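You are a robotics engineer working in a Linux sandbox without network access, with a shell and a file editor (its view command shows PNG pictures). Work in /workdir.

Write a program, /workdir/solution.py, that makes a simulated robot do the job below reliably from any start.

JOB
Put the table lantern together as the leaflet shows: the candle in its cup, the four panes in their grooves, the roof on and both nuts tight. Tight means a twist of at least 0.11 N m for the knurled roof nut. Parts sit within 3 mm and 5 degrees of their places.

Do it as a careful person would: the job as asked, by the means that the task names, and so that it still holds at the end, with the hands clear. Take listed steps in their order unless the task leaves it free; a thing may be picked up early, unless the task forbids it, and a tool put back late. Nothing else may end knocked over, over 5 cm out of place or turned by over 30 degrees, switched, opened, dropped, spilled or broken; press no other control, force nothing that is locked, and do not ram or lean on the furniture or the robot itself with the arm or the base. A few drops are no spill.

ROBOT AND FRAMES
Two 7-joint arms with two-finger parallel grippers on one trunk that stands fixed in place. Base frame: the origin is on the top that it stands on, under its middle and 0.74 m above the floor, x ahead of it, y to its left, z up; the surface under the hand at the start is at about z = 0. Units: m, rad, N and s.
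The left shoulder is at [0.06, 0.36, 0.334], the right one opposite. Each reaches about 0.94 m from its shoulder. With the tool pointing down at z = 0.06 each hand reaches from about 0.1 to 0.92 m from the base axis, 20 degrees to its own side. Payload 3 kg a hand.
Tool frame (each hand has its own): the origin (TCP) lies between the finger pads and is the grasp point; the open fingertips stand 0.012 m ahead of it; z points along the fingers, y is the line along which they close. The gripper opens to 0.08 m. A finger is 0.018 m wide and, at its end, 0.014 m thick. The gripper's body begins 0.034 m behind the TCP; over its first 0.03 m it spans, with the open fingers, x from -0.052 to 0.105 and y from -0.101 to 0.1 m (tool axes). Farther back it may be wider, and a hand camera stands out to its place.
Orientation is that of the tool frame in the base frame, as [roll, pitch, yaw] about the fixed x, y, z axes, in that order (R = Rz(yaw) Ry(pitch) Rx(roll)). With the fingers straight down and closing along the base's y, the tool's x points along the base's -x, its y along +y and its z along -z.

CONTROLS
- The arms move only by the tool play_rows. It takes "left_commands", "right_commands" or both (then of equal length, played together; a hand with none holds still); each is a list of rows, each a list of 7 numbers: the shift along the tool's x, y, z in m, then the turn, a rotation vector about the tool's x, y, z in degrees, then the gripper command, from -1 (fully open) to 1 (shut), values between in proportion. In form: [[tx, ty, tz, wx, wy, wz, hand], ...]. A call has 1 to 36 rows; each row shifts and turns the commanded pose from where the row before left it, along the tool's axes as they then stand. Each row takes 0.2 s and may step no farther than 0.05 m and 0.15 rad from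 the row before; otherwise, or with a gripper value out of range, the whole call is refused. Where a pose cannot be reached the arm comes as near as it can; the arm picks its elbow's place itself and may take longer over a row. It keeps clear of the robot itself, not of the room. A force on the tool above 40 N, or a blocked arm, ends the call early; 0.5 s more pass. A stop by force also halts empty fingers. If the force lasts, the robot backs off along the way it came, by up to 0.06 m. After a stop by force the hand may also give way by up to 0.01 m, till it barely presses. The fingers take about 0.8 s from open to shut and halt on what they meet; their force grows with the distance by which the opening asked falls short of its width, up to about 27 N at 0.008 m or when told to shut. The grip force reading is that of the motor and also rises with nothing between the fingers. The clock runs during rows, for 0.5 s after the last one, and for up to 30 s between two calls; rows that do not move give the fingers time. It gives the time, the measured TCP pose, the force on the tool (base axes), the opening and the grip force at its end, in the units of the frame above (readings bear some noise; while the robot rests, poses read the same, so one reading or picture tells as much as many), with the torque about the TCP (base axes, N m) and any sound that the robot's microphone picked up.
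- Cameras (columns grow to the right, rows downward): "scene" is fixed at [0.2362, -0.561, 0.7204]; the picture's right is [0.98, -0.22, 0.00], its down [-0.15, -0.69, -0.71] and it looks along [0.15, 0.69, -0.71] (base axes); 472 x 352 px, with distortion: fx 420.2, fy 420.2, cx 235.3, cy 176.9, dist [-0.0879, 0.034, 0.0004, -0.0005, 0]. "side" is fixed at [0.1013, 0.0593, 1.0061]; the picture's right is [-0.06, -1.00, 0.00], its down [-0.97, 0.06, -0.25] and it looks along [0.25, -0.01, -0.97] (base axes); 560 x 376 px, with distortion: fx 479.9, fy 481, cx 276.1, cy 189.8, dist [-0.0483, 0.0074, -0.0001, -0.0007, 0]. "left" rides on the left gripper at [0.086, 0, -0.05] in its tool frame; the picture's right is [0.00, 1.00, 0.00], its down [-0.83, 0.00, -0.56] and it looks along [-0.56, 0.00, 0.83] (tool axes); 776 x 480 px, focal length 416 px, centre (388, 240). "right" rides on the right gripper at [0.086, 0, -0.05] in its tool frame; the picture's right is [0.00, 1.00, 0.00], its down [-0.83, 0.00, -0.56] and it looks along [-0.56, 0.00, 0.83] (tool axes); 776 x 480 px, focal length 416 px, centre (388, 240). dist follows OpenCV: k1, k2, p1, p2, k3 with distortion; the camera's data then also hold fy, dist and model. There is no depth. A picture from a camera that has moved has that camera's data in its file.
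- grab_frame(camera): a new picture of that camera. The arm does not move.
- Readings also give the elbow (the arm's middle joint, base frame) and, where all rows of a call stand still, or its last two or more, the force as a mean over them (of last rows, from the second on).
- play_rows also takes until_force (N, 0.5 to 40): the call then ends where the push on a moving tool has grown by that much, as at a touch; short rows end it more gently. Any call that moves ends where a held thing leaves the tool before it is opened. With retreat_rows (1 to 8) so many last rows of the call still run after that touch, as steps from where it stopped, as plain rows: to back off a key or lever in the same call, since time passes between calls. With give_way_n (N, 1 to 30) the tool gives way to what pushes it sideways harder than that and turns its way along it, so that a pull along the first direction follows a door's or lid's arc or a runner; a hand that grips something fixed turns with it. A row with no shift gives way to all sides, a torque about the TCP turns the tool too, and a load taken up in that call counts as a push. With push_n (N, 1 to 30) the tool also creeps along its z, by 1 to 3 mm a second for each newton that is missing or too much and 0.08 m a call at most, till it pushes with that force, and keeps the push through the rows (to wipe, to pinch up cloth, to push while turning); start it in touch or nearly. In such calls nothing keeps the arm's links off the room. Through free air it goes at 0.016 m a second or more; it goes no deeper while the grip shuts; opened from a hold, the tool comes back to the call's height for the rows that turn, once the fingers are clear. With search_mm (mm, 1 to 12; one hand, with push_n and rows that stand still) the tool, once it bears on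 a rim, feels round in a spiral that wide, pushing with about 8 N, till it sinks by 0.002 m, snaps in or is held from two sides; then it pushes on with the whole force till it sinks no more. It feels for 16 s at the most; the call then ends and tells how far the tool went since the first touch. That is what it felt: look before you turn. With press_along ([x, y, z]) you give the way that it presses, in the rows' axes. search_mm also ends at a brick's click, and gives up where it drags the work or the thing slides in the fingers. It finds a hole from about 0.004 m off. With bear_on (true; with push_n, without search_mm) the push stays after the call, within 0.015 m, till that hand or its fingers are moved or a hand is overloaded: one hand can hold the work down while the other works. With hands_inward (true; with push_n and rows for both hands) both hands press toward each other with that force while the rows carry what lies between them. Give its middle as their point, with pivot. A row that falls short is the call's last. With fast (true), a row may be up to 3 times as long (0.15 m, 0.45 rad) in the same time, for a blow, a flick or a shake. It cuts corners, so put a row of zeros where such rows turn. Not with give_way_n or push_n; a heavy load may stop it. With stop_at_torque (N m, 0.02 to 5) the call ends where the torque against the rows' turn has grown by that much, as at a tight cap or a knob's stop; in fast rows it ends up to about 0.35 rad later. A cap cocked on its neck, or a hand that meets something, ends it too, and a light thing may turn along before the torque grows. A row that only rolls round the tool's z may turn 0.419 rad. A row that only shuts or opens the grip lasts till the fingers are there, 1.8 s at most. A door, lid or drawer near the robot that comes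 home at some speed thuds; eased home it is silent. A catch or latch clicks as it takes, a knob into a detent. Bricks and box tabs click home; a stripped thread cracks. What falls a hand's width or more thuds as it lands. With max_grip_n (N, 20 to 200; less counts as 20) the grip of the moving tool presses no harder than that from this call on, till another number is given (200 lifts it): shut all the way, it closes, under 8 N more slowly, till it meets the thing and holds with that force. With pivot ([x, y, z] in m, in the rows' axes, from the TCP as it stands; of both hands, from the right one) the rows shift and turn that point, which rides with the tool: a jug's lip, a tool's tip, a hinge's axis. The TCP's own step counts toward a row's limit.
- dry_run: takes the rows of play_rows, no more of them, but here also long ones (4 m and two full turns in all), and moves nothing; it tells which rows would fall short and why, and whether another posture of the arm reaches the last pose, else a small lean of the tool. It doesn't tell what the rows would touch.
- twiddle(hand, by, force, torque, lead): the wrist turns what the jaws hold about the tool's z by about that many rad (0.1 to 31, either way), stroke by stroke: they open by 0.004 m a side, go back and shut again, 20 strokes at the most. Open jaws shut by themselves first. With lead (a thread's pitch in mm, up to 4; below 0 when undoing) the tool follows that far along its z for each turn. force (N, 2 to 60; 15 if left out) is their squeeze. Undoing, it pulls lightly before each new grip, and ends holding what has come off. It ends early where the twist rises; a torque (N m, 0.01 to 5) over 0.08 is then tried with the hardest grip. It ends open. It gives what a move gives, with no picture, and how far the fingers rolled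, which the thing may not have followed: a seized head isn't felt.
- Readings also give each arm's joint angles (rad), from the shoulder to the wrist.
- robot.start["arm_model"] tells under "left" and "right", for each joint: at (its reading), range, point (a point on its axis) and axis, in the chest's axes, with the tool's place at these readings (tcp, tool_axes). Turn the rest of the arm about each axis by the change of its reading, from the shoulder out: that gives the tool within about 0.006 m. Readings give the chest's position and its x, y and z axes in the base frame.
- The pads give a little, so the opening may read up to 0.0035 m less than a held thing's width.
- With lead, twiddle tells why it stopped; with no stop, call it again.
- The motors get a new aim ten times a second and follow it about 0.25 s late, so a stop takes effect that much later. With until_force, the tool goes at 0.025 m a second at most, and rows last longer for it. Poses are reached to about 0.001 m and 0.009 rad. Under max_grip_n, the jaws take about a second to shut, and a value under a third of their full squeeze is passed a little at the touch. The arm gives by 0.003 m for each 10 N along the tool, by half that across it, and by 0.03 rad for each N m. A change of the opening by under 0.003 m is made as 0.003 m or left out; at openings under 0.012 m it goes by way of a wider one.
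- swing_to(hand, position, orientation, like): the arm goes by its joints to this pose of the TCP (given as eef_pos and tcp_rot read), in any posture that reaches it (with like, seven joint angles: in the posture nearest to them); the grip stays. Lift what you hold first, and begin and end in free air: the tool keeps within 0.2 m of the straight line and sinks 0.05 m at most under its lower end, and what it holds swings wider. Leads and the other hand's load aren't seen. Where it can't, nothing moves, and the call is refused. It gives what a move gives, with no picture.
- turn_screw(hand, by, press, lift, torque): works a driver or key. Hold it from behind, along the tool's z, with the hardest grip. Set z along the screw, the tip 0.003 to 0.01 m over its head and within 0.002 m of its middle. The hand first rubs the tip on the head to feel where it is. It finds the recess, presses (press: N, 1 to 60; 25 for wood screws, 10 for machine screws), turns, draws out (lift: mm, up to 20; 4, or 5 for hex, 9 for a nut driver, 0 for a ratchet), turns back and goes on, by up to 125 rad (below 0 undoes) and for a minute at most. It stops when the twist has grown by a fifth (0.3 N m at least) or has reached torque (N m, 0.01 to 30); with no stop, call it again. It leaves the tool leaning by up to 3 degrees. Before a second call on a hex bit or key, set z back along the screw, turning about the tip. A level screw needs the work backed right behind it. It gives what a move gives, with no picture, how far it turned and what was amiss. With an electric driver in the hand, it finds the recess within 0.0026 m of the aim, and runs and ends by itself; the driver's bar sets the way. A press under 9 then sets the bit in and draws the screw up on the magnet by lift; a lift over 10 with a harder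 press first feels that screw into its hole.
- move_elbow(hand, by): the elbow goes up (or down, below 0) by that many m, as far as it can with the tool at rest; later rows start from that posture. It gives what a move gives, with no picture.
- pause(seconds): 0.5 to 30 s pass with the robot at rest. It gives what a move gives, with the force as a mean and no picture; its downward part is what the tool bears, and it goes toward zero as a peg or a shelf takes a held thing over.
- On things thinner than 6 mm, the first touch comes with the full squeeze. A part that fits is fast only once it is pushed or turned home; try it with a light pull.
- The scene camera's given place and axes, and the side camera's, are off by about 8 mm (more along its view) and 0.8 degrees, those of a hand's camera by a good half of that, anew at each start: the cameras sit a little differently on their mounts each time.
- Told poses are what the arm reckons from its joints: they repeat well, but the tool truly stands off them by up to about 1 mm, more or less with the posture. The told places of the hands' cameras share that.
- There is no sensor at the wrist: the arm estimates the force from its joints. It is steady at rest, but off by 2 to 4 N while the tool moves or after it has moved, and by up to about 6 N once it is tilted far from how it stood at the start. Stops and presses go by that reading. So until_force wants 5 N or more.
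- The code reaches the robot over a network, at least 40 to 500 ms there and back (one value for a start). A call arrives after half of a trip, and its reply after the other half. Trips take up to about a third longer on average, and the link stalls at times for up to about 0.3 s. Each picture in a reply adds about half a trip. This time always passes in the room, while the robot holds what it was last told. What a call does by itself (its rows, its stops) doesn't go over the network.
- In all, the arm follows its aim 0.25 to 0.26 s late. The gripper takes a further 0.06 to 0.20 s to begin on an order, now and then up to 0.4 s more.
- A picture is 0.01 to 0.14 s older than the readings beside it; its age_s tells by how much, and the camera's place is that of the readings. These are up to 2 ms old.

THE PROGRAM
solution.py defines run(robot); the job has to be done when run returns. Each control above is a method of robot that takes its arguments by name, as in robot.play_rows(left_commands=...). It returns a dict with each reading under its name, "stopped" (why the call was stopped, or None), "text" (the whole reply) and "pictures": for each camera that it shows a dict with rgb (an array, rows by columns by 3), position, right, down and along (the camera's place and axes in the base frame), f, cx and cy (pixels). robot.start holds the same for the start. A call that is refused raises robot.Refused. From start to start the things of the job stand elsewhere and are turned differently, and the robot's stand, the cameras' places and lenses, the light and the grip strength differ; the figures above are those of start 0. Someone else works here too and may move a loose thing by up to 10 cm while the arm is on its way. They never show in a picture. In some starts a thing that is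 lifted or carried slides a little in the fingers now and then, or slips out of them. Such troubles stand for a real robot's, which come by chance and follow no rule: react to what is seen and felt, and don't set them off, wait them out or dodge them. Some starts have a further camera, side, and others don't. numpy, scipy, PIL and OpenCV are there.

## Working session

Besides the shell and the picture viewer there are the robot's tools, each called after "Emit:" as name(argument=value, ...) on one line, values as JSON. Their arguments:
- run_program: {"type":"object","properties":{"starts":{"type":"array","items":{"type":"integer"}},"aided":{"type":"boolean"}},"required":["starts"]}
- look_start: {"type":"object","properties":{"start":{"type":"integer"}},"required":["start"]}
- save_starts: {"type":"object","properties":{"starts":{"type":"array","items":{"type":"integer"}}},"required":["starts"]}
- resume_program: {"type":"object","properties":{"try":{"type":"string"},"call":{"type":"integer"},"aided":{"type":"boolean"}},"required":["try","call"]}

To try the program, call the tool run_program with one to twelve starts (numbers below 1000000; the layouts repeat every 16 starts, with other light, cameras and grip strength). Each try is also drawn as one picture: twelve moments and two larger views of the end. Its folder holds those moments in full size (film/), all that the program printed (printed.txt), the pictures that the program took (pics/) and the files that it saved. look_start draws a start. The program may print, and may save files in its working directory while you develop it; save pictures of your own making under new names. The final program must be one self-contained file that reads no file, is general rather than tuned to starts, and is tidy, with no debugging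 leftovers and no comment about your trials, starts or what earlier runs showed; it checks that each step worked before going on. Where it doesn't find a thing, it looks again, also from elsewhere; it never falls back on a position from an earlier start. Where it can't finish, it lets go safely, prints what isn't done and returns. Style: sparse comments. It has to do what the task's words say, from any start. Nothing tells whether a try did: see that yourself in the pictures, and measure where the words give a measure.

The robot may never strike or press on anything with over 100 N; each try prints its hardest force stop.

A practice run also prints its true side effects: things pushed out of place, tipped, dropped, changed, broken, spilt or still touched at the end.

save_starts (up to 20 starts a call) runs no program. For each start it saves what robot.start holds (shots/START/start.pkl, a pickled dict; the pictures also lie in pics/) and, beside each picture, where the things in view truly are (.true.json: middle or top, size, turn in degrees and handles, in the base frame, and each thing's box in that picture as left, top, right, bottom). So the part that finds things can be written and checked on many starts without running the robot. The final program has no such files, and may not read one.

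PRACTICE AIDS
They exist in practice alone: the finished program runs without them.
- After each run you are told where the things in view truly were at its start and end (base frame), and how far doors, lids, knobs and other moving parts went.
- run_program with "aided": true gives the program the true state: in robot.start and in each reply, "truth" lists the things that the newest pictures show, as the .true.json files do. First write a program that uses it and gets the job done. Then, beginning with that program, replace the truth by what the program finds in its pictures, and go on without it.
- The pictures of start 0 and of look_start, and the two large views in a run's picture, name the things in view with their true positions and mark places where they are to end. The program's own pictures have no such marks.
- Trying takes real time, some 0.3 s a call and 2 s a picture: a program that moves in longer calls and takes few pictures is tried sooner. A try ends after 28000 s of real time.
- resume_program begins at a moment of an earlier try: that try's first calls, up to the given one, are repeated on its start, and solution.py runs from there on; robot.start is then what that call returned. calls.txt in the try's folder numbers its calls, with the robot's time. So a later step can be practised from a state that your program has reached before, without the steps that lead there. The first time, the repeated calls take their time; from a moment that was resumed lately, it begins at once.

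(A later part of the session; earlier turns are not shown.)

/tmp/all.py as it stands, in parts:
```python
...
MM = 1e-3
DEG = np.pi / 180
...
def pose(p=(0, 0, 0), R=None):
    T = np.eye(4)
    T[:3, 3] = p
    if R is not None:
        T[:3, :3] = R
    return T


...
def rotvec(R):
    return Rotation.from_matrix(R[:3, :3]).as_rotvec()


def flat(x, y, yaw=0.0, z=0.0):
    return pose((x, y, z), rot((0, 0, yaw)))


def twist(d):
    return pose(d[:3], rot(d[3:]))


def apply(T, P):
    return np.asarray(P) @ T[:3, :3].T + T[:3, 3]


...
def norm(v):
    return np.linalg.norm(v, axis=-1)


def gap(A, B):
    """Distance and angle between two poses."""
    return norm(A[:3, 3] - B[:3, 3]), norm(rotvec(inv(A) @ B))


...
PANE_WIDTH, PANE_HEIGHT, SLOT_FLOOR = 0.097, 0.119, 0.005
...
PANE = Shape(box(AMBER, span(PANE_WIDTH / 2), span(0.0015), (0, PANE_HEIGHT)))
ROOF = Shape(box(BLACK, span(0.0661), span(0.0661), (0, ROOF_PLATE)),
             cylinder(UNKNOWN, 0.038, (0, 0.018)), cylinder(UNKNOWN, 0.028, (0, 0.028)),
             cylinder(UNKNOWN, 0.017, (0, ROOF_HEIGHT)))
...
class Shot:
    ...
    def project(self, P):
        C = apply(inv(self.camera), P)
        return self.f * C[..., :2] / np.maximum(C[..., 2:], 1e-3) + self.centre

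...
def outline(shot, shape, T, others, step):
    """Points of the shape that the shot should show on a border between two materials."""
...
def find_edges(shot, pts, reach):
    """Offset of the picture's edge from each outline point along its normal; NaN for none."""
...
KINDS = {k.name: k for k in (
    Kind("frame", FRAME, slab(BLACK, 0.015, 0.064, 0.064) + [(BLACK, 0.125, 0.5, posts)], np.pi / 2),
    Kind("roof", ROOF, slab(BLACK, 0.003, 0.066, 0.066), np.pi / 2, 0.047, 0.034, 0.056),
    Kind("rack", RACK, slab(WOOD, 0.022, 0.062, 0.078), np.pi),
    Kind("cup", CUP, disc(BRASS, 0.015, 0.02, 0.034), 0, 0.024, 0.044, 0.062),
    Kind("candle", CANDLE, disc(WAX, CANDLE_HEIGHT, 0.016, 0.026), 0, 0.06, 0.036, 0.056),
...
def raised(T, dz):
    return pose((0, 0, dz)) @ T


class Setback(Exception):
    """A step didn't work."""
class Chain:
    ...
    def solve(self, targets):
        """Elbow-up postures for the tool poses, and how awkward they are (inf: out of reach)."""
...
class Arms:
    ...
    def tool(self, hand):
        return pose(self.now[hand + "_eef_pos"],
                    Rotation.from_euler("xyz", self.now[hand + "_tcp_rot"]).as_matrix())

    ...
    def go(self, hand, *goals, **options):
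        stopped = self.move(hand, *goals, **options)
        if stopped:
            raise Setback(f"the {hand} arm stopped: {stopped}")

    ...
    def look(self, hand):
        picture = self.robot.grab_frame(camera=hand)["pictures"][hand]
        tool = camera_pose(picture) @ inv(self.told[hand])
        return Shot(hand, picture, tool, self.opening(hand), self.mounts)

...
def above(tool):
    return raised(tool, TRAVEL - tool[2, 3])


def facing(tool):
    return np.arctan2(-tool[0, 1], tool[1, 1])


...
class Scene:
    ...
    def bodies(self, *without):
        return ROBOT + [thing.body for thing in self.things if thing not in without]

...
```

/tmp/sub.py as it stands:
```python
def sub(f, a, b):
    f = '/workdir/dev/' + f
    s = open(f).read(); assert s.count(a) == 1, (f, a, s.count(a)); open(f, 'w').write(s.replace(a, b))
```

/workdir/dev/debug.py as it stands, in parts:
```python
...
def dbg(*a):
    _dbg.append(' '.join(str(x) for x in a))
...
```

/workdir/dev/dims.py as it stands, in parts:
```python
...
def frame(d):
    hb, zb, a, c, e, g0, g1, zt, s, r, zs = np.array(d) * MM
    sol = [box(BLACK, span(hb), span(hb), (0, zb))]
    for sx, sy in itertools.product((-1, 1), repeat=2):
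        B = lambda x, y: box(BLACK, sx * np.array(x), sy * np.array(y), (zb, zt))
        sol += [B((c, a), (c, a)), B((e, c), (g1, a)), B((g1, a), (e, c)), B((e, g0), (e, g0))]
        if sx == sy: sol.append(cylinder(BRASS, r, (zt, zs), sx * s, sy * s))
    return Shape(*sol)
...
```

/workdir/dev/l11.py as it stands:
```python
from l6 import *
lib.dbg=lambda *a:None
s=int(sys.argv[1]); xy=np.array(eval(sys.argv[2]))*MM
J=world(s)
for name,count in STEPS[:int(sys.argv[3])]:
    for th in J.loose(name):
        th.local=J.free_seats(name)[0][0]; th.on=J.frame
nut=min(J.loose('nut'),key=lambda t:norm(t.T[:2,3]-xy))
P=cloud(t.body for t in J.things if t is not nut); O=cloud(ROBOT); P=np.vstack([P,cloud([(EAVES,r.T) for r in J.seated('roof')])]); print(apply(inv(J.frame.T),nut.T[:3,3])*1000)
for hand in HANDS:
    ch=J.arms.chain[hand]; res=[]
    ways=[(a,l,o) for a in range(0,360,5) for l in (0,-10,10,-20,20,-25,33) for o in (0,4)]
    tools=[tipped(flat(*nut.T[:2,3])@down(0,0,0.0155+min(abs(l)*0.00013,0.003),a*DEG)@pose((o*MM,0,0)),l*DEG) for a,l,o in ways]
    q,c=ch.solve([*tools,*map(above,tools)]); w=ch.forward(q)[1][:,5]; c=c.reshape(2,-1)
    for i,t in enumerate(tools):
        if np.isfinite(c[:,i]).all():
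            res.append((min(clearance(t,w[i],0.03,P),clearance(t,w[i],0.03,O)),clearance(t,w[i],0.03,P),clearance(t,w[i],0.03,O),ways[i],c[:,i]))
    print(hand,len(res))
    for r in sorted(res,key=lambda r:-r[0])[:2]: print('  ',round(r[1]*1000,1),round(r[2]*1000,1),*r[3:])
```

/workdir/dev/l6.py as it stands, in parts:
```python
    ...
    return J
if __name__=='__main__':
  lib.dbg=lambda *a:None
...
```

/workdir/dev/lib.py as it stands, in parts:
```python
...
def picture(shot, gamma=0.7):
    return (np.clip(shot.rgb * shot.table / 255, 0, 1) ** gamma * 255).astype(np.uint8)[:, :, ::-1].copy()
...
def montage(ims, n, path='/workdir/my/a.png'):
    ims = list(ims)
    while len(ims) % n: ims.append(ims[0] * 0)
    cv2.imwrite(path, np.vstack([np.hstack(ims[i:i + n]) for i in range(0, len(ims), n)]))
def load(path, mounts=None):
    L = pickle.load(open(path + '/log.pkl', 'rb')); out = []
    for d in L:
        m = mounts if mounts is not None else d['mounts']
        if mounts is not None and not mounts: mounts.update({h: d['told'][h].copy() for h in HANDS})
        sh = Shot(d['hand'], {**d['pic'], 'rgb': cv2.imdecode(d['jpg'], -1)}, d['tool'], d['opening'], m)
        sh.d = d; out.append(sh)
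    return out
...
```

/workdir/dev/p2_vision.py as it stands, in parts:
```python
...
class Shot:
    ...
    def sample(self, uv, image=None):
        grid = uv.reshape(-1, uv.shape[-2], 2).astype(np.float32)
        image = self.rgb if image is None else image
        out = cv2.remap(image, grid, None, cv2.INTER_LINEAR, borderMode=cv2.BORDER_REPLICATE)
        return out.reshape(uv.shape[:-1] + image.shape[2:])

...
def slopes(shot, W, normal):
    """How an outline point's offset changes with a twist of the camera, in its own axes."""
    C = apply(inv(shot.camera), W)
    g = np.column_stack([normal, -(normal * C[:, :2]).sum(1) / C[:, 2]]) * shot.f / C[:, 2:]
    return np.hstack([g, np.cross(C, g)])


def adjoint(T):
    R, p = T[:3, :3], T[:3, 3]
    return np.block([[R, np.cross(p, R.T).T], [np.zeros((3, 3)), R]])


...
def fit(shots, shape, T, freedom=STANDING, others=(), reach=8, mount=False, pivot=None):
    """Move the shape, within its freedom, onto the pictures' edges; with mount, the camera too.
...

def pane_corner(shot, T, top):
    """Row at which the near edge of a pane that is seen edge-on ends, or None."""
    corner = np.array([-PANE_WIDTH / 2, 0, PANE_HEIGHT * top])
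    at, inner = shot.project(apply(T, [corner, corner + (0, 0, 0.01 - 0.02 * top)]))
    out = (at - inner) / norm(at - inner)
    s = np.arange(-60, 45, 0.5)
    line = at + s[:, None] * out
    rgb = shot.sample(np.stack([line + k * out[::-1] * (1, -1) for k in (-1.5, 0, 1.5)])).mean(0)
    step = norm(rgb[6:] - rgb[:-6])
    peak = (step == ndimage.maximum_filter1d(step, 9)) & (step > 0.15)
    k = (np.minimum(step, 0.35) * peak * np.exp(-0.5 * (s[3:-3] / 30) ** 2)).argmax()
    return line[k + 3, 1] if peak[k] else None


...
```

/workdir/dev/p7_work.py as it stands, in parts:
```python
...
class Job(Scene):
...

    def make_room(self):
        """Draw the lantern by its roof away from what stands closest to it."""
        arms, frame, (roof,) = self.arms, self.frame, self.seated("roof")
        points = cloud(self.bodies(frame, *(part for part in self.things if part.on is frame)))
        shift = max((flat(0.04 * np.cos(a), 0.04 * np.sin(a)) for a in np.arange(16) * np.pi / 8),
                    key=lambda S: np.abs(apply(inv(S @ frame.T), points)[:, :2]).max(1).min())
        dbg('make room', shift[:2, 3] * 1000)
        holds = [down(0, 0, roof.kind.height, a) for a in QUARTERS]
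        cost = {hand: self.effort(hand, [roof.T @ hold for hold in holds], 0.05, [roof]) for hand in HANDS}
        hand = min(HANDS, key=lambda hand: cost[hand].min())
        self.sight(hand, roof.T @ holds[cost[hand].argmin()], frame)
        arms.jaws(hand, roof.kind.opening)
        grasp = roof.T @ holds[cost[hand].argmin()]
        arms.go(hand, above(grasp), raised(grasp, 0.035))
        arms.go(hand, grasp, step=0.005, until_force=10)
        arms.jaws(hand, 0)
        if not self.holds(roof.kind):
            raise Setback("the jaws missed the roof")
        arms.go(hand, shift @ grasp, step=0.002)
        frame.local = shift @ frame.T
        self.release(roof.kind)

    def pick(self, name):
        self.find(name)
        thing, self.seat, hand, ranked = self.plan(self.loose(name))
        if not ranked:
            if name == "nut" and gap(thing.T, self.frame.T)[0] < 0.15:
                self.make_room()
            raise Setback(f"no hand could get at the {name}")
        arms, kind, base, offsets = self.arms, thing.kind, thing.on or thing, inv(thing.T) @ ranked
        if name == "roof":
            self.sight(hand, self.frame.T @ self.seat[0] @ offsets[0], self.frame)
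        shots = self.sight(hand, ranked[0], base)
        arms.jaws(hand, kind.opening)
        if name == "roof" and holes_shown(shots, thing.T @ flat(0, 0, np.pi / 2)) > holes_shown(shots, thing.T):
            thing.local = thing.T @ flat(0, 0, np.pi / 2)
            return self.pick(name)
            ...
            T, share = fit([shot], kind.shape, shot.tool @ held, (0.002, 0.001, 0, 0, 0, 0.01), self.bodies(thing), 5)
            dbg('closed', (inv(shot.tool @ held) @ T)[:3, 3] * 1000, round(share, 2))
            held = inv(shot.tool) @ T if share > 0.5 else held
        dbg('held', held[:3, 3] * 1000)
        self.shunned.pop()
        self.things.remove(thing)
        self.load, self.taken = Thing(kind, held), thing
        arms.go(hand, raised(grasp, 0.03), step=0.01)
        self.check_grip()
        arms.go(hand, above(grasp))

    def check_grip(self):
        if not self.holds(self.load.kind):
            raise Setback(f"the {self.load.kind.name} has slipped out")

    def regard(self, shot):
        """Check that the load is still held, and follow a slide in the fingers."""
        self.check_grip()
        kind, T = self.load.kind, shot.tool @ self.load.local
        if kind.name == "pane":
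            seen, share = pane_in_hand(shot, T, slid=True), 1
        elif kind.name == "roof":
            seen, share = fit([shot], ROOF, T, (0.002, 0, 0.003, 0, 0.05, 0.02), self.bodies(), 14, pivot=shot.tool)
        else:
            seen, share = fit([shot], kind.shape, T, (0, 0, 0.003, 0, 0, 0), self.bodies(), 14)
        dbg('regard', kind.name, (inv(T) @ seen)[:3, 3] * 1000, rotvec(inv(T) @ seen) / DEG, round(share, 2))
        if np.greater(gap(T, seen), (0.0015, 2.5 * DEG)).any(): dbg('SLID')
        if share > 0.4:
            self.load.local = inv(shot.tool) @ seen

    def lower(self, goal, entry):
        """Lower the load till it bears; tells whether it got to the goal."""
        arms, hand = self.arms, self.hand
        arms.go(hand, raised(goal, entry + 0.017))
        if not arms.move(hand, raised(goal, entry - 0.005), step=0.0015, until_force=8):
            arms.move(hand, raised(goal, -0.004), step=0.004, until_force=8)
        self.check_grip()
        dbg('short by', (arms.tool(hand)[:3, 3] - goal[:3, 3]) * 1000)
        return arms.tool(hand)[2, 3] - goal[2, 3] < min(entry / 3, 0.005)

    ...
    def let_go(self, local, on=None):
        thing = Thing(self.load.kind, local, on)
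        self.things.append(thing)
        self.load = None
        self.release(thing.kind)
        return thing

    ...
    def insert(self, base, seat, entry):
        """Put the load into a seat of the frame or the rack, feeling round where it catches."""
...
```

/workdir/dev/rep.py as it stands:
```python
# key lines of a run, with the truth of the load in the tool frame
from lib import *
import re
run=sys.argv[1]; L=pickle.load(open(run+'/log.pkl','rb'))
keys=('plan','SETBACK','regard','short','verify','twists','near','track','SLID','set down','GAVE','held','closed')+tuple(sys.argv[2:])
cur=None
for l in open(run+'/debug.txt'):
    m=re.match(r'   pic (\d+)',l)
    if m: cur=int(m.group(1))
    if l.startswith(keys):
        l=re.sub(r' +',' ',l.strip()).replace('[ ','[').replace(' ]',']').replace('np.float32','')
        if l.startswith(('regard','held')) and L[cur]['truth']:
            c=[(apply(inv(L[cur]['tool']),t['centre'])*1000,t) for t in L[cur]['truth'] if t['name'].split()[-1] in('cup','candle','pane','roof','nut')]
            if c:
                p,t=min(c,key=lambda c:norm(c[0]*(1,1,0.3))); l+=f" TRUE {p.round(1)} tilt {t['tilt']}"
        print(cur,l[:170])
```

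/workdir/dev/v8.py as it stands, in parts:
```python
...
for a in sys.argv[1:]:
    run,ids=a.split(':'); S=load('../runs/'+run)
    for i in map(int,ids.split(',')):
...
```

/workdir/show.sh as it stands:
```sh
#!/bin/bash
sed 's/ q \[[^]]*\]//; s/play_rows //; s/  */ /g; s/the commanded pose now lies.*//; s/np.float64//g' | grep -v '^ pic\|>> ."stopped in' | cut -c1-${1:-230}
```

View /workdir/my/a.png

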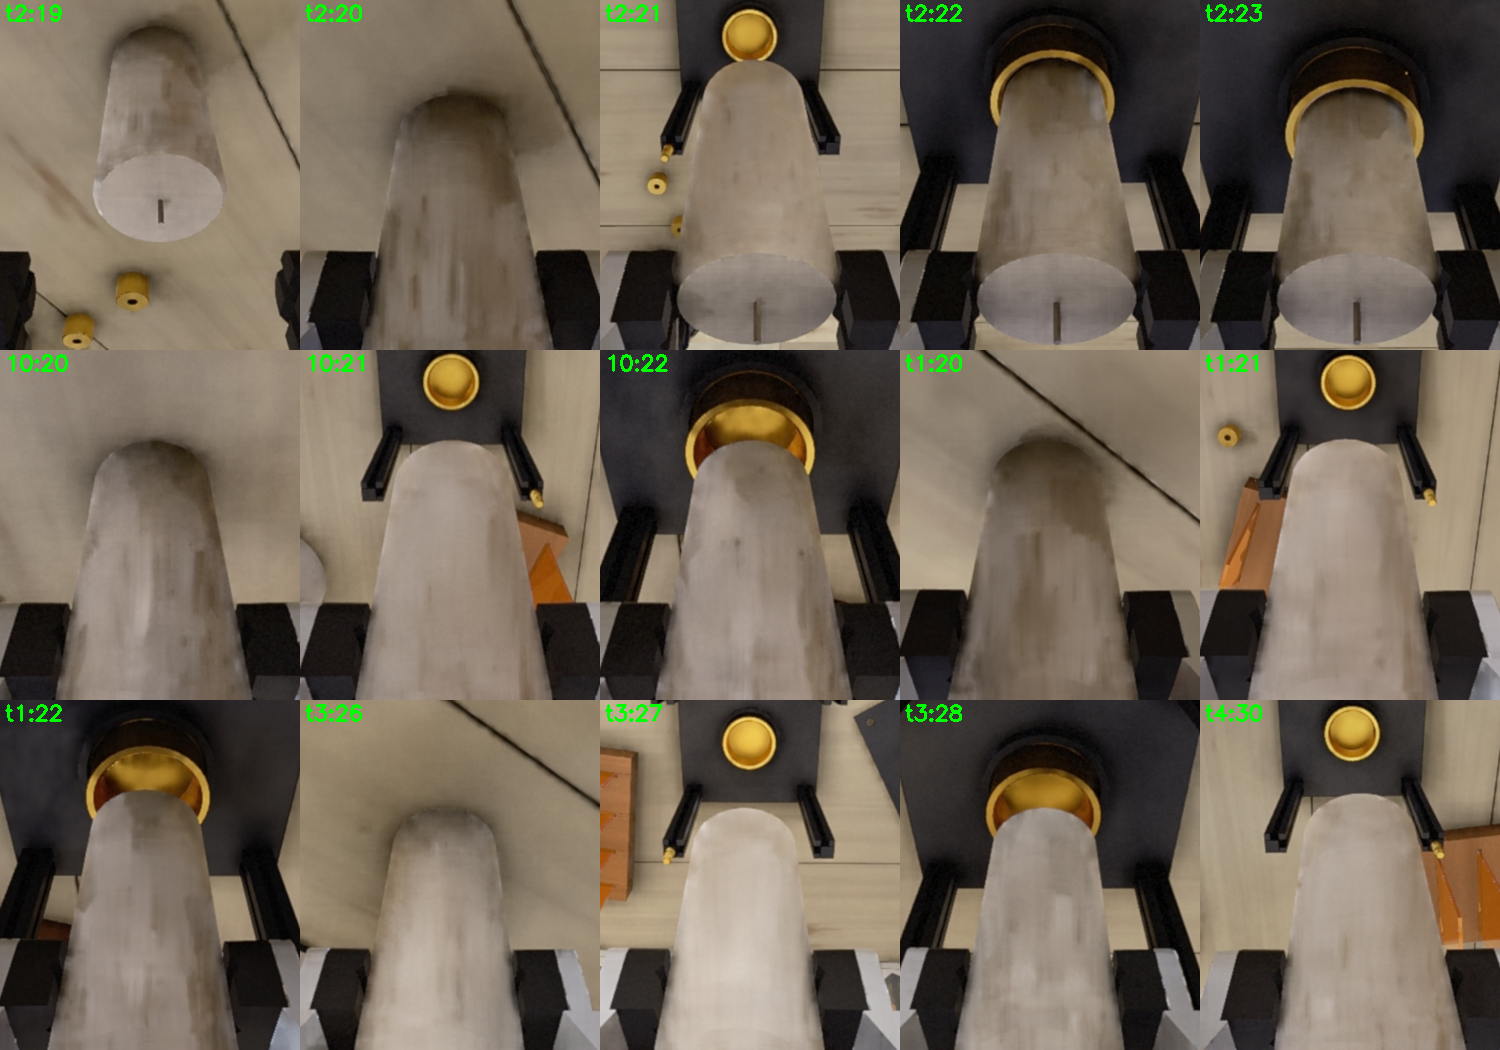

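```bash
cd /workdir && for r in 027_start2 025_start1 025_start2; do echo == $r; grep "left the tool" -B5 -A2 runs/$r/debug.txt | grep '^   \[' | ./show.sh 170; done; python3 dev/rep.py runs/027_start2 | sed -n '25,42p' | grep 'regard\|short' | cut -c1-110; grep -l "left the tool" runs/*/debug.txt
```

```text
== 027_start2
 [109 249.0] right p [308.8 -73.8 320.8] r [ -0.16 -0.32 -175.47] F [ 2.3 -1.5 1. ] M [0.02, 0.27, -0.09] open 0.0343 41.9 
 [110 250.5] swing_to right p [308.5 -74.6 319.7] r [ 18.49 0.85 -174.63] F [ 1.8 -1.2 0.9] M [0.06, 0.45, -0.02] open 0.0343 42.4 
 [113 255.1] right p [306.9 -74.9 164.9] r [ 0.01 -0.32 -175.42] F [ 1.7 -2.2 2.3] M [0.08, 0.33, 0.07] open 0.0 29.1 stopped in row 8 (right hand): the held thing left t
 [115 258.8] right p [306.5 -75.6 320.4] r [ 0.18 -0.13 -175.42] F [ 3.7 -1.4 1. ] M [-0.01, 0.56, -0.07] open 0.0 29.3 
== 025_start1
 [201 359.9] right p [118.6 177.6 46.3] r [ 0.05 -0.21 82.88] F [-0.9 0.4 0.7] M [0.07, -0.16, -0.15] open 0.0338 33.1 
 [203 361.9] right p [118.8 176.5 77.7] r [ 0.05 -0.21 82.77] F [-1. 0.5 -1.8] M [-0.09, -0.01, -0.12] open 0.0335 0.0 
 [204 362.6] right p [118.7 176.5 83.1] r [ 0.01 -0.16 82.77] F [-1.3 1.4 -0.7] M [-0.26, -0.22, 0.02] open 0.0 25.5 stopped in row 1 (right hand): the held thing left th
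 [206 366.0] right p [118.8 176. 319.7] r [ 0.05 -0.21 82.88] F [ 0.2 0.1 -0.6] M [-0.11, 0.01, -0.13] open 0.0 25.6 
== 025_start2
 [121 273.8] left p [ 320.8 -347.4 112.6] r [ -0.27 -0.08 -105.4 ] F [ 1.3 0. -0.3] M [-0.22, 0.25, 0.22] open 0.003 42.0 
 [123 276.4] left p [ 320.4 -347.6 142.3] r [ -0.27 -0.08 -105.4 ] F [ 0.6 0.6 -1.2] M [-0.14, 0.11, 0.03] open 0.0 32.6 stopped in row 3 (left hand): the held thing left
 [125 280.3] left p [ 321.2 -347.8 319.5] r [ -0.27 -0.08 -105.4 ] F [ 2.3 0.5 -0.9] M [-0.24, 0.17, 0.22] open 0.0 32.8 
25 regard candle [-0. 0. -2.4] [0. -0. 0.] 0.15 TRUE [ 0.  -0.2 42.5] tilt 0
25 short by [0.26 0.02 21.]
27 regard candle [-0. -0. -0.4] [0. -0. 0.] 0.12 TRUE [ 1.   0.3 46.3] tilt 12
28 regard candle [-0. -0. -1.38] [0. -0. 0.] 0.14 TRUE [ 0.3  0.2 46. ] tilt 1
28 short by [0.85 0.18 25.1]
30 regard candle [-0. -0. 0.] [0. -0. 0.] 0.1 TRUE [ 1.   0.6 46.4] tilt 13
31 regard candle [-0. -0. -0.71] [0. -0. -0.] 0.14 TRUE [ 1.1  0.6 45.8] tilt 0
31 short by [-0.1 0.04 24.9]
33 regard candle [-0. -0. -0.42] [0. -0. -0.] 0.1 TRUE [ 0.2  0.2 46.8] tilt 12
runs/024_start5/debug.txt
runs/025_start1/debug.txt
runs/025_start2/debug.txt
runs/027_start2/debug.txt
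```

```bash
cd /workdir/dev && grep "left the tool" -B3 ../runs/024_start5/debug.txt | grep '^   \[' | ../show.sh 170; cat > l13.py <<'E'
from lib import *
import re
def helds(run):
    S=load('../runs/'+run); cur=None; held=None
    for l in open('../runs/'+run+'/debug.txt'):
        m=re.match(r'   pic (\d+)',l)
        if m: cur=int(m.group(1))
        if l.startswith('plan'): name=l.split()[1]
        if l.startswith('held'):
            p=np.array(l[l.index('[')+1:l.index(']')].split(),float)*MM; tool=S[cur].tool
            R=flat(0,0,facing(tool))[:3,:3]
            if name=='roof': R=flat(0,0,[t for t in S[cur].d['truth'] if t['name'].endswith('roof')][0]['yaw']*DEG)[:3,:3]
            held=pose(p,tool[:3,:3].T@R)
        if l.startswith('regard'): yield name,cur,S[cur],held
def support(shot,shape,T):
    pts=outline(shot,shape,T,(),3)
    level=np.abs(pts['normal'][:,1])>0.6
    return np.sum(np.abs(find_edges(shot,pts,2.5)[level])<1.5)/max(level.sum(),10)
if __name__=='__main__':
  for run in sys.argv[2:]:
    for name,i,sh,held in helds(run):
        if name!=sys.argv[1]: continue
        T=sh.tool@held
        print(run[-6:],i,''.join('%d'%min(9,10*support(sh,KINDS[name].shape,T@pose((0,0,-s*MM)))) for s in range(-20,31)))
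E
python3 l13.py candle 027_start2 027_start10 025_start{1,2,3,4}; python3 l13.py cup 027_start2 027_start10 025_start{1,2,4};  python3 l13.py nut 027_start10 025_start{1,3,4}; python3 l13.py roof 027_start10 025_start{1,4}
```

```text
 [525 831.7] left p [278.5 106.2 159. ] r [ -0.25 0.03 -72.28] F [-5.1 -7.9 0.8] M [-0.01, -0.13, 0.1] open 0.0178 19.6 
 [526 833.4] left p [278.5 106.2 159. ] r [ -0.18 0.13 -72.17] F [-0.8 -0.4 0.4] M [0.05, -0.2, -0.05] open 0.0278 0.0 
 [527 834.6] left p [278.5 106.2 159. ] r [ -0.18 0.13 -72. ] F [-0.3 -0.8 0.3] M [0.05, -0.17, 0.03] open 0.0178 20.3 
 [528 836.3] left p [279.1 106.2 159.1] r [ 0.05 0.21 -81.51] F [-0.8 -1.1 0.9] M [-0.12, -0.29, -0.05] open 0.0 15.5 stopped in row 3 (left hand): the held thing left th
 [568 896.1] left p [275. 123.8 157.7] r [ -0.04 0.44 -97.61] F [-0.7 -1.3 1.4] M [0.18, -0.21, -0.06] open 0.0281 0.1 
 [569 897.5] left p [278. 124.4 158.5] r [ 0.09 -0.01 -7.2 ] F [ 1.5 3.3 -1.3] M [-0.05, -0.09, -0.17] open 0.0292 1.9 
 [570 899.0] left p [275.9 126.3 157.4] r [ 0.33 0.15 -7.48] F [-4. 8.9 -0.6] M [0.03, -0.08, -0.18] open 0.0189 19.6 
 [571 901.4] left p [277.6 122.1 158.8] r [ -0.31 -0.14 -97.61] F [-0.8 -0.6 1.3] M [0.06, -0.18, -0.11] open 0.0 15.8 stopped in row 6 (left hand): the held thing left t
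 [599 941.5] left p [276.2 140.2 157.5] r [ -0.1 0.47 -106.43] F [-1.4 0.2 0.1] M [0.09, -0.19, 0.0] open 0.0281 0.0 
 [600 942.9] left p [279.5 139.7 158.1] r [ 0.02 -0.12 -15.39] F [ 1.1 1.7 -0.2] M [0.03, -0.13, -0.11] open 0.0289 1.0 
 [601 944.3] left p [278.1 142.4 157.4] r [ 0.21 0.03 -15.79] F [-0.4 8.1 1. ] M [0.06, -0.05, -0.04] open 0.0189 19.6 
 [602 946.6] left p [278.4 138. 159.2] r [ -0.06 0.08 -106.32] F [-1.3 -0.6 -0.5] M [-0.08, -0.13, -0.08] open 0.0 15.5 stopped in row 6 (left hand): the held thing left 
start2 21 000000000000000000000000000000000000000001400000000
start2 22 000000000000000000000000000000000000000003100000000
start2 24 000000000000000000000000000000000000000001300000000
start2 25 000000000000000000000000000000000000000003100000000
start2 27 000000000000000000000000000000000000000000000251000
start2 28 000000000000000000000000000000000000001000001220000
start2 30 000000000000000000000000000000000000000000000241110
start2 31 000000000000000000000000000000000000001000001220000
start2 33 000000000000000000000000000000000000001000001351000
tart10 21 000000000000000001680000000000000000000000000000000
tart10 22 000000000000000000121000000000000000000000000000000
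start1 21 000000000000000001099100000000000000000000000000000
start1 22 000000000000000000032100000000000000000000000000000
start2 21 000000000000000000283000000000000000000000000000000
start2 22 000000000010000000132000000000000000000000000000000
start3 27 000000000000000000199000000000000000000000000000000
start3 28 000000000000000000099100000000000000000000000000000
start4 30 000000000000000000298000000000000000000000000000000
start4 31 000000000000000000022000000000000000000000000000000
start2 15 000000000000000000009000000000000000000000000000000
start2 16 000000000000000000003100000000000000000000000000000
tart10 15 000000000000000000009000000000000000000000000000000
tart10 16 000000000000000000332000000000000000000000000100000
start1 15 000000000000000000009000000000000000000000000000000
start1 16 000000000000000000211000000000000000000000000000000
start2 15 000000000000000000008200000000000000000000000000000
start2 16 000000000000000000010000000000000000000000000000000
start4 24 000000000000000000007000000000000000000000000100000
start4 25 000000000000000000020000000000000000000000000000000
tart10 60 010003010000000000070000000000000000000000000000000
tart10 61 010002100000000000060000000100000000000000000000000
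tart10 81 000000100000000000002001000000000000000000000000000
tart10 82 000000400000000000022000000000000000000000000100000
start1 62 100000350000000000029000001000100000000000000000000
start1 63 100000320000000000009000001000100000000000000000000
start1 68 000000100000000000009000000110000000000000000000000
start1 69 010001300000000000008000000000000000000000000000000
start3 69 000000250000000000009000000000001000000000000000000
start3 70 000001310000000000006000000000000000000000100000000
start3 75 000001100100000000009000000000011000000000000000000
start3 76 000000200101000000009000000000002110000000100000000
start4 69 000000242000000000009000000100001000000000000000000
start4 70 000000221000000000007000000100000000000000000000000
start4 75 000001100000000000005000001100000000000000000000000
start4 76 210001100000000000005000000000000000000000000000000
tart10 54 000000001223344555575433221100000000000000000000000
tart10 55 000000001122334455696554332110000000000000000000000
start1 56 000000000000112223375333222110000000000000000000000
start1 57 000000000000112233364211000000000000000000000000000
start4 64 000000000000002345697775433211000000000000000000000
```

```bash
cd /workdir/dev && cat > l14.py <<'E'
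from l13 import *
ims=[]
for run in sys.argv[1:]:
    for name,i,sh,held in helds(run):
        if name!='pane': continue
        T=sh.tool@held; uv=sh.project(apply(T,[[-PANE_WIDTH/2,0,PANE_HEIGHT],[-PANE_WIDTH/2,0,0],[-PANE_WIDTH/2,0,PANE_HEIGHT-0.02]]))
        im=picture(sh); c=int(uv[0,0]); im=im[:,c-22:c+22].copy()
        for k,u in enumerate(uv): cv2.line(im,(0,int(u[1])),(6,int(u[1])),(0,255,0) if k<2 else (255,0,0))
        ims.append(im[40:420])
montage([cv2.resize(i,None,fx=1.5,fy=1.5) for i in ims],24)
E
python3 l14.py 027_start10 025_start{1,2,3,4}
```

```text
(no output)
```

View /workdir/my/a.png

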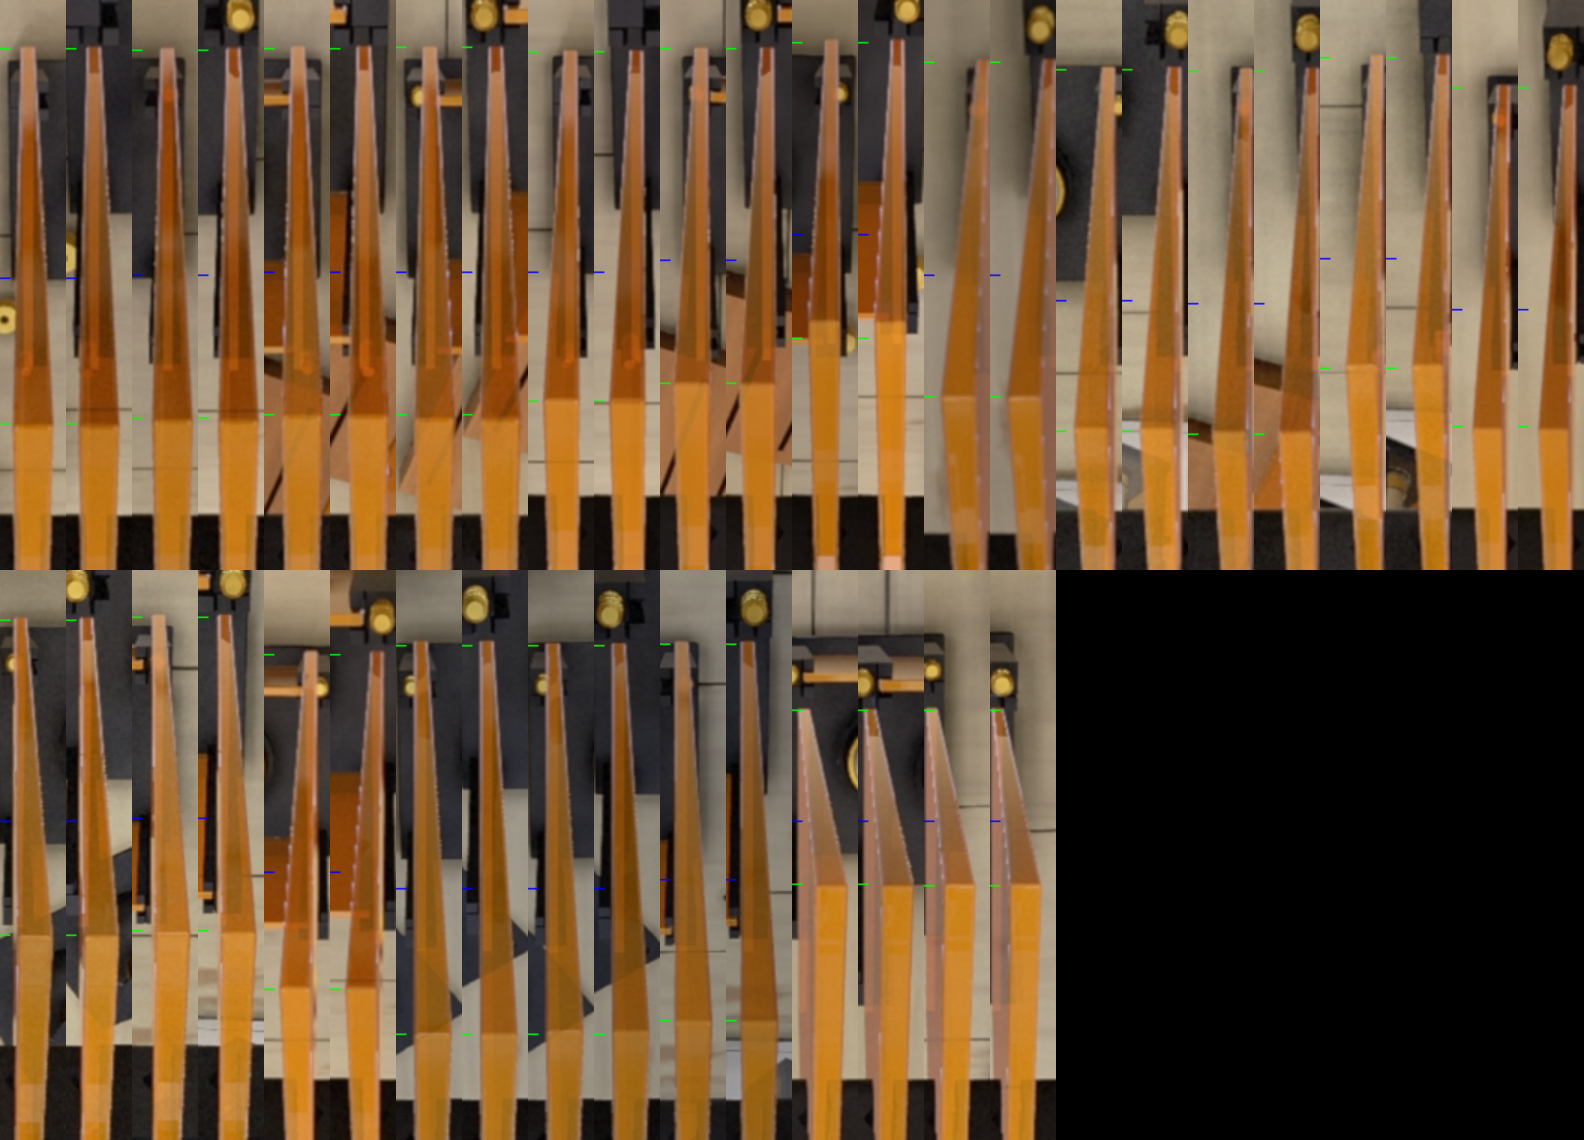

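```bash
cd /workdir && python3 - <<'E'
import sys; sys.path.insert(0,'/tmp')
from sub import sub
V='p2_vision.py'
s=open('dev/'+V).read()
s=s[:s.index('def pane_corner')]+'''def slid_down(shot, shape, T, others):
    """Pose of a gripped thing after the slide along its axis that explains its level edges best."""
    def support(T):
        pts = outline(shot, shape, T, others, 3)
        level = np.abs(pts["normal"][:, 1]) > 0.6
        return np.sum(np.abs(find_edges(shot, pts, 2.5)[level]) < 1.5) / max(level.sum(), 10)

    slides = np.arange(-4, 28) * MM
    scores = [support(T @ pose((0, 0, -s))) / (1 + 40 * abs(s)) + 0.1 * (s == 0) for s in slides]
    return T @ pose((0, 0, -slides[np.argmax(scores)]))


def pane_corner(shot, T, corner, reach):
    """Row at which the near edge of a pane that is seen edge-on ends, or None."""
    at, inner = shot.project(apply(T, [corner, (*corner[:2], PANE_HEIGHT / 2)]))
    out = (at - inner) / norm(at - inner)
    s = np.arange(-reach, 45, 0.5)
    line = at + s[:, None] * out
    rgb = shot.sample(np.stack([line + k * out[::-1] * (1, -1) for k in (-1.5, 0, 1.5)])).mean(0)
    step = norm(rgb[6:] - rgb[:-6])
    peak = (step == ndimage.maximum_filter1d(step, 9)) & (step > 0.15)
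    k = (np.minimum(step, 0.35) * peak * np.exp(-2 * (s[3:-3] / reach) ** 2)).argmax()
    return line[k + 3, 1] if peak[k] else None


def pane_in_hand(shot, T, slid):
    """Pose of a gripped pane within its plane, from the ends of its near edge."""
    seen = fit([shot], PANE, T, (0, 0.002, 0, 0.02, 0, 0.02), reach=6)[0]
    ends = ((0, 60), (PANE_HEIGHT, 130)) if slid else ((PANE_HEIGHT, 60),)
    corners = [((-PANE_WIDTH / 2, 0, z), reach) for z, reach in ends]
    rows = [(corner, pane_corner(shot, seen, corner, reach)) for corner, reach in corners]
    prior = np.add((0.0007, 0, 0.004, 0, 0.06, 0) if slid else (0.003, 0, 0, 0, 0, 0), 1e-7) ** -2
    grip, moved = pose(shot.tool[:3, 3], T[:3, :3]), np.zeros(6)
    for _ in range(4):
        H, g = np.diag(prior), -prior * moved
        for corner, row in rows:
            if row is not None:
                P = apply(grip @ twist(moved) @ inv(grip) @ T, [corner])
                J = (slopes(shot, P, np.array([[0.0, 1.0]])) @ adjoint(inv(shot.camera) @ grip))[0]
                H, g = H + np.outer(J, J), g + J * (row - shot.project(P)[0, 1])
        moved += np.linalg.solve(H, g)
    return grip @ twist(moved) @ inv(grip) @ T

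'''
open('dev/'+V,'w').write(s)
W='p7_work.py'
s=open('dev/'+W).read()
a=s.index('        if kind.name == "pane":\n            seen, share = pane_in_hand'); b=s.index('    def lower(')
s=s[:a]+'''        if kind.name == "pane":
            seen = pane_in_hand(shot, T, slid=True)
        else:
            seen = slid_down(shot, kind.shape, T, self.bodies())
        if kind.name == "roof":
            tilted, share = fit([shot], ROOF, seen, (0.002, 0, 0.003, 0, 0.05, 0.02), self.bodies(), 10, pivot=shot.tool)
            seen = tilted if share > 0.4 else seen
        dbg('regard', kind.name, (inv(T) @ seen)[:3, 3] * 1000, rotvec(inv(T) @ seen) / DEG)
        if np.greater(gap(T, seen), (0.0015, 2.5 * DEG)).any(): dbg('SLID')
        self.load.local = inv(shot.tool) @ seen

'''+s[b:]
a=s.index('    def make_room'); b=s.index('    def pick(')
s=s[:a]+s[b:]
open('dev/'+W,'w').write(s)
sub(W,'''        self.check_grip()
        arms.go(hand, above(grasp))
''','''        self.regard(arms.look(hand))
        slide = gap(held, self.load.local)[0]
        if slide > 0.006 and self.lower(raised(grasp, slide), 0.01):
            self.let_go(thing.local, thing.on)
            raise Setback(f"the {name} has slid in the fingers")
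        arms.go(hand, above(grasp))
''')
sub(W,'''            if name == "nut" and gap(thing.T, self.frame.T)[0] < 0.15:
                self.make_room()
            raise Setback(f"no hand could get at the {name}")''','''            raise Setback(f"no hand can get at the {name}")''')
E
cd dev; cat > l15.py <<'E'
from l13 import *
for run in sys.argv[1:]:
    for name,i,sh,held in helds(run):
        T=sh.tool@held; out=[]
        for s in (0,4,10,18):
            if name in('nut','cup') and s>10: continue
            P=T@pose((0,0,s*MM))
            X=pane_in_hand(sh,P,True) if name=='pane' else slid_down(sh,KINDS[name].shape,P,())
            d=inv(T)@X; out.append(f"{d[0,3]*1000:5.1f} {d[2,3]*1000:5.1f} {rotvec(d)[1]/DEG:4.1f}")
        if len({round(float(o.split()[1])/2) for o in out})>1 or abs(float(out[0].split()[1]))>1.5: print(run[-6:],i,name,' | '.join(out))
E
python3 l15.py 027_start10 025_start{1,2,3,4} 027_start2; for k in 0 4; do python3 l11.py 0 351,67 $k;  python3 l11.py 13 432,-30 $k; done
```

```text
tart10 16 cup   0.0   2.0 -0.0 |   0.0   2.0 -0.0 |   0.0   2.0 -0.0
tart10 27 pane  -0.7  -0.2  0.4 |  -0.8   0.0  0.3 |  -0.7   0.4  0.2 |  -4.2  13.9  2.6
tart10 28 pane  -0.7  -0.1  0.4 |  -0.8   0.1  0.4 |   4.8   4.2 -2.9 |   0.9  17.3 -0.6
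tart10 33 pane  -0.5  -0.1  0.3 |  -0.6   0.1  0.3 |  -0.6   0.5  0.1 |  -4.2  14.4  2.6
tart10 34 pane  -0.7  -0.0  0.4 |  -0.7   0.2  0.3 |   4.9   4.4 -3.0 |   1.1  17.8 -0.7
tart10 39 pane  -0.7  -0.3  0.3 |  -0.6  -0.0  0.2 |  -3.0   9.6  1.8 |  -3.5  11.9  2.1
tart10 40 pane  -0.7  -0.3  0.3 |  -0.6  -0.0  0.2 |   4.3   3.7 -2.7 |   0.5  17.6 -0.3
tart10 45 pane  -0.6   0.1  0.3 |  -0.5   0.3  0.2 |  -0.6   0.6  0.1 |  -4.1  14.7  2.5
tart10 46 pane  -0.6   0.3  0.3 |  -0.6   0.5  0.2 |   4.7   4.5 -2.9 |   0.9  17.9 -0.6
tart10 82 nut   0.0  -0.0 -0.0 |   0.0   1.0 -0.0 |   0.0  14.0 -0.0
start1 16 cup   0.0   0.0 -0.0 |   0.0   2.0 -0.0 |   0.0   2.0 -0.0
start1 27 pane  -0.4  -0.6  0.2 |  -0.4  -0.2  0.1 |  -0.4   0.1  0.0 |  -4.4  14.7  2.7
start1 28 pane  -0.4  -0.6  0.2 |  -0.4  -0.3  0.1 |   4.4   3.5 -2.8 |  -0.1  18.9  0.1
start1 33 pane  -0.4  -0.5  0.2 |  -0.4  -0.2  0.1 |  -0.4   0.3 -0.0 |  -5.0  17.4  3.1
start1 34 pane  -0.5  -0.3  0.2 |  -0.5  -0.1  0.1 |   4.8   4.0 -2.9 |   0.7  18.1 -0.4
start1 39 pane  -0.3  -2.8  0.1 |  -0.5  -2.5  0.1 |  -0.4  -1.9 -0.1 |  -5.5  18.5  3.3
start1 40 pane  -0.5  -2.6  0.2 |  -0.4  -2.2  0.0 |   5.4   1.8 -3.2 |  -0.1  21.7  0.2
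start1 45 pane  -0.6  -0.5  0.3 |  -0.6  -0.2  0.2 |  -3.7  11.4  2.1 |  -3.6  11.5  2.0
start1 46 pane  -0.6  -0.5  0.3 |  -0.8  -0.3  0.3 |  -3.7  11.4  2.1 |  -3.8  11.4  2.1
start2 27 pane  -0.7  -0.9  0.4 |  -0.8  -0.7  0.3 |  -3.5   8.9  2.0 |  -4.4  11.5  2.6
start2 28 pane  -0.8  -0.7  0.4 |  -0.8  -0.6  0.3 |   5.3   3.9 -3.2 |   1.5  15.5 -1.0
start2 37 pane  -0.6  -0.6  0.3 |  -0.6  -0.5  0.2 |  -0.6  -0.1  0.1 |  -4.4  12.2  2.7
start2 38 pane  -0.8  -0.7  0.4 |  -0.8  -0.5  0.3 |   5.2   3.8 -3.2 |   1.0  15.8 -0.7
start2 43 pane  -0.4  -0.7  0.2 |  -0.6  -0.5  0.2 |  -4.2  13.4  2.4 |  -4.1  13.4  2.3
start2 44 pane  -0.8  -0.8  0.4 |  -0.8  -0.5  0.3 |   4.0   2.6 -2.4 |  -0.0  16.2 -0.0
start3 22 cup  -0.0   0.0  0.0 |  -0.0   2.0  0.0 |  -0.0   2.0  0.0
start3 33 pane  -0.8  -0.2  0.4 |  -0.8  -0.0  0.4 |  -1.0   0.2  0.3 |  -5.3  13.8  3.2
start3 34 pane  -0.8  -0.2  0.4 |  -0.8  -0.0  0.4 |   3.8   3.4 -2.4 |  -0.8  16.7  0.5
start3 39 pane  -0.5  -0.4  0.2 |  -0.7  -0.2  0.2 |  -0.7   0.3  0.1 |  -4.2  14.2  2.6
start3 40 pane  -0.7  -0.4  0.4 |  -0.7  -0.0  0.3 |   4.2   3.9 -2.7 |   0.5  17.6 -0.3
start3 45 pane  -0.7  -0.4  0.3 |  -0.7  -0.1  0.3 |  -0.7   0.3  0.1 |  -4.2  14.0  2.5
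start3 46 pane  -0.7  -0.3  0.4 |  -0.7   0.0  0.3 |   4.8   4.4 -3.0 |   0.9  18.0 -0.6
start3 51 pane  -1.0  -0.8  0.5 |  -0.9  -0.5  0.4 |  -1.1  -0.3  0.4 |  -5.5  14.0  3.4
start3 52 pane  -0.8  -0.7  0.4 |  -0.9  -0.5  0.4 |   5.1   3.9 -3.2 |  -0.7  19.8  0.5
start3 60 roof   0.0   1.0 -0.0 |   0.0   1.0 -0.0 |   0.0  10.0 -0.0 |   0.0  18.0 -0.0
start3 63 roof  -0.0   2.0 -0.0 |  -0.0   2.0 -0.0 |  -0.0  10.0 -0.0 |  -0.0  18.0 -0.0
start3 64 roof   0.0  -0.0 -0.0 |   0.0   2.0 -0.0 |   0.0   2.0 -0.0 |   0.0  18.0 -0.0
start4 36 pane  -1.1  -0.8  0.6 |  -1.1  -0.7  0.5 |  -3.6   7.5  2.0 |  -4.3   9.9  2.6
start4 37 pane  -1.2  -0.7  0.6 |  -1.2  -0.5  0.5 |  -3.6   7.5  2.0 |   0.5  13.2 -0.4
start4 39 pane  -0.4  -0.7  0.2 |  -0.4  -0.5  0.1 |  -2.9   7.8  1.7 |  -3.7  10.3  2.2
start4 40 pane  -0.6  -0.7  0.3 |  -0.6  -0.5  0.2 |  -3.1   7.7  1.8 |  -3.8  10.2  2.3
start4 45 pane  -0.9  -0.4  0.4 |  -0.9  -0.3  0.4 |  -3.4   8.7  2.0 |  -4.2  11.1  2.5
start4 46 pane  -1.0  -0.5  0.5 |  -1.1  -0.4  0.5 |   1.4  11.6 -0.8 |   0.7  14.3 -0.5
start4 51 pane  -0.4  -0.1  0.2 |  -0.5   0.6  0.1 |  -0.7   1.8  0.0 |  -0.8   3.6 -0.3
start4 52 pane  -0.4  -0.1  0.2 |  -0.5   0.7  0.1 |  -0.7   1.8  0.0 |  -0.8   3.6 -0.3
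start4 57 pane  -0.5  -0.6  0.3 |  -0.6   0.1  0.2 |  -0.6   1.4 -0.1 |  -3.5  19.5  2.2
start4 58 pane  -0.5  -0.6  0.3 |  -0.6   0.1  0.2 |  -0.6   1.4 -0.1 |  -0.9   3.1 -0.3
start2 21 candle   0.0 -22.0  0.0 |   0.0 -22.0  0.0 |   0.0  10.0  0.0 |   0.0  18.0  0.0
start2 22 candle  -0.0 -21.0 -0.0 |  -0.0 -21.0 -0.0 |  -0.0  10.0 -0.0 |   0.0  18.0 -0.0
start2 24 candle   0.0 -22.0  0.0 |   0.0 -22.0  0.0 |  -0.0  10.0  0.0 |  -0.0  18.0  0.0
start2 25 candle  -0.0 -21.0 -0.0 |  -0.0 -21.0 -0.0 |  -0.0  10.0 -0.0 |  -0.0  18.0 -0.0
start2 27 candle  -0.0 -26.0  0.0 |   0.0   4.0  0.0 |   0.0  10.0  0.0 |  -0.0  18.0  0.0
start2 28 candle   0.0 -25.0  0.0 |   0.0   4.0  0.0 |   0.0  10.0  0.0 |   0.0  18.0  0.0
start2 30 candle   0.0 -26.0  0.0 |   0.0   4.0  0.0 |  -0.0  10.0  0.0 |   0.0  18.0  0.0
start2 31 candle   0.0 -26.0  0.0 |   0.0   4.0  0.0 |   0.0  10.0  0.0 |   0.0  18.0  0.0
start2 33 candle  -0.0 -26.0  0.0 |   0.0   4.0  0.0 |   0.0  10.0  0.0 |   0.0  18.0  0.0
[-98.1   14.61   0.  ]
left 842
   4.4 40.0 (250, -10, 4) [0.17 0.02]
   3.7 40.0 (75, 10, 0) [0.76 0.63]
right 883
   4.4 40.0 (250, -10, 4) [0.06 0.1 ]
   3.7 40.0 (75, 10, 0) [0. 0.]
[-28.74  99.51   0.  ]
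left 897
   12.9 40.0 (20, 20, 0) [0.09 0.05]
   11.5 40.0 (25, 20, 0) [0.11 0.06]
right 883
   12.9 40.0 (20, 20, 0) [0.01 0.01]
   11.5 40.0 (25, 20, 0) [0.01 0.  ]
[-98.1   14.61   0.  ]
left 842
   9.2 40.0 (275, -25, 4) [2.01 0.19]
   8.2 40.0 (270, -25, 4) [1.81 0.17]
right 883
   8.2 40.0 (270, -25, 4) [0.57 1.03]
   7.4 40.0 (265, -25, 4) [0.36 0.68]
[-28.74  99.51   0.  ]
left 897
   5.0 40.0 (215, -25, 0) [0.19 0.1 ]
   4.7 40.0 (220, -25, 4) [0.22 0.11]
right 883
   5.0 40.0 (215, -25, 0) [0. 0.]
   4.7 40.0 (220, -25, 4) [0. 0.]
```

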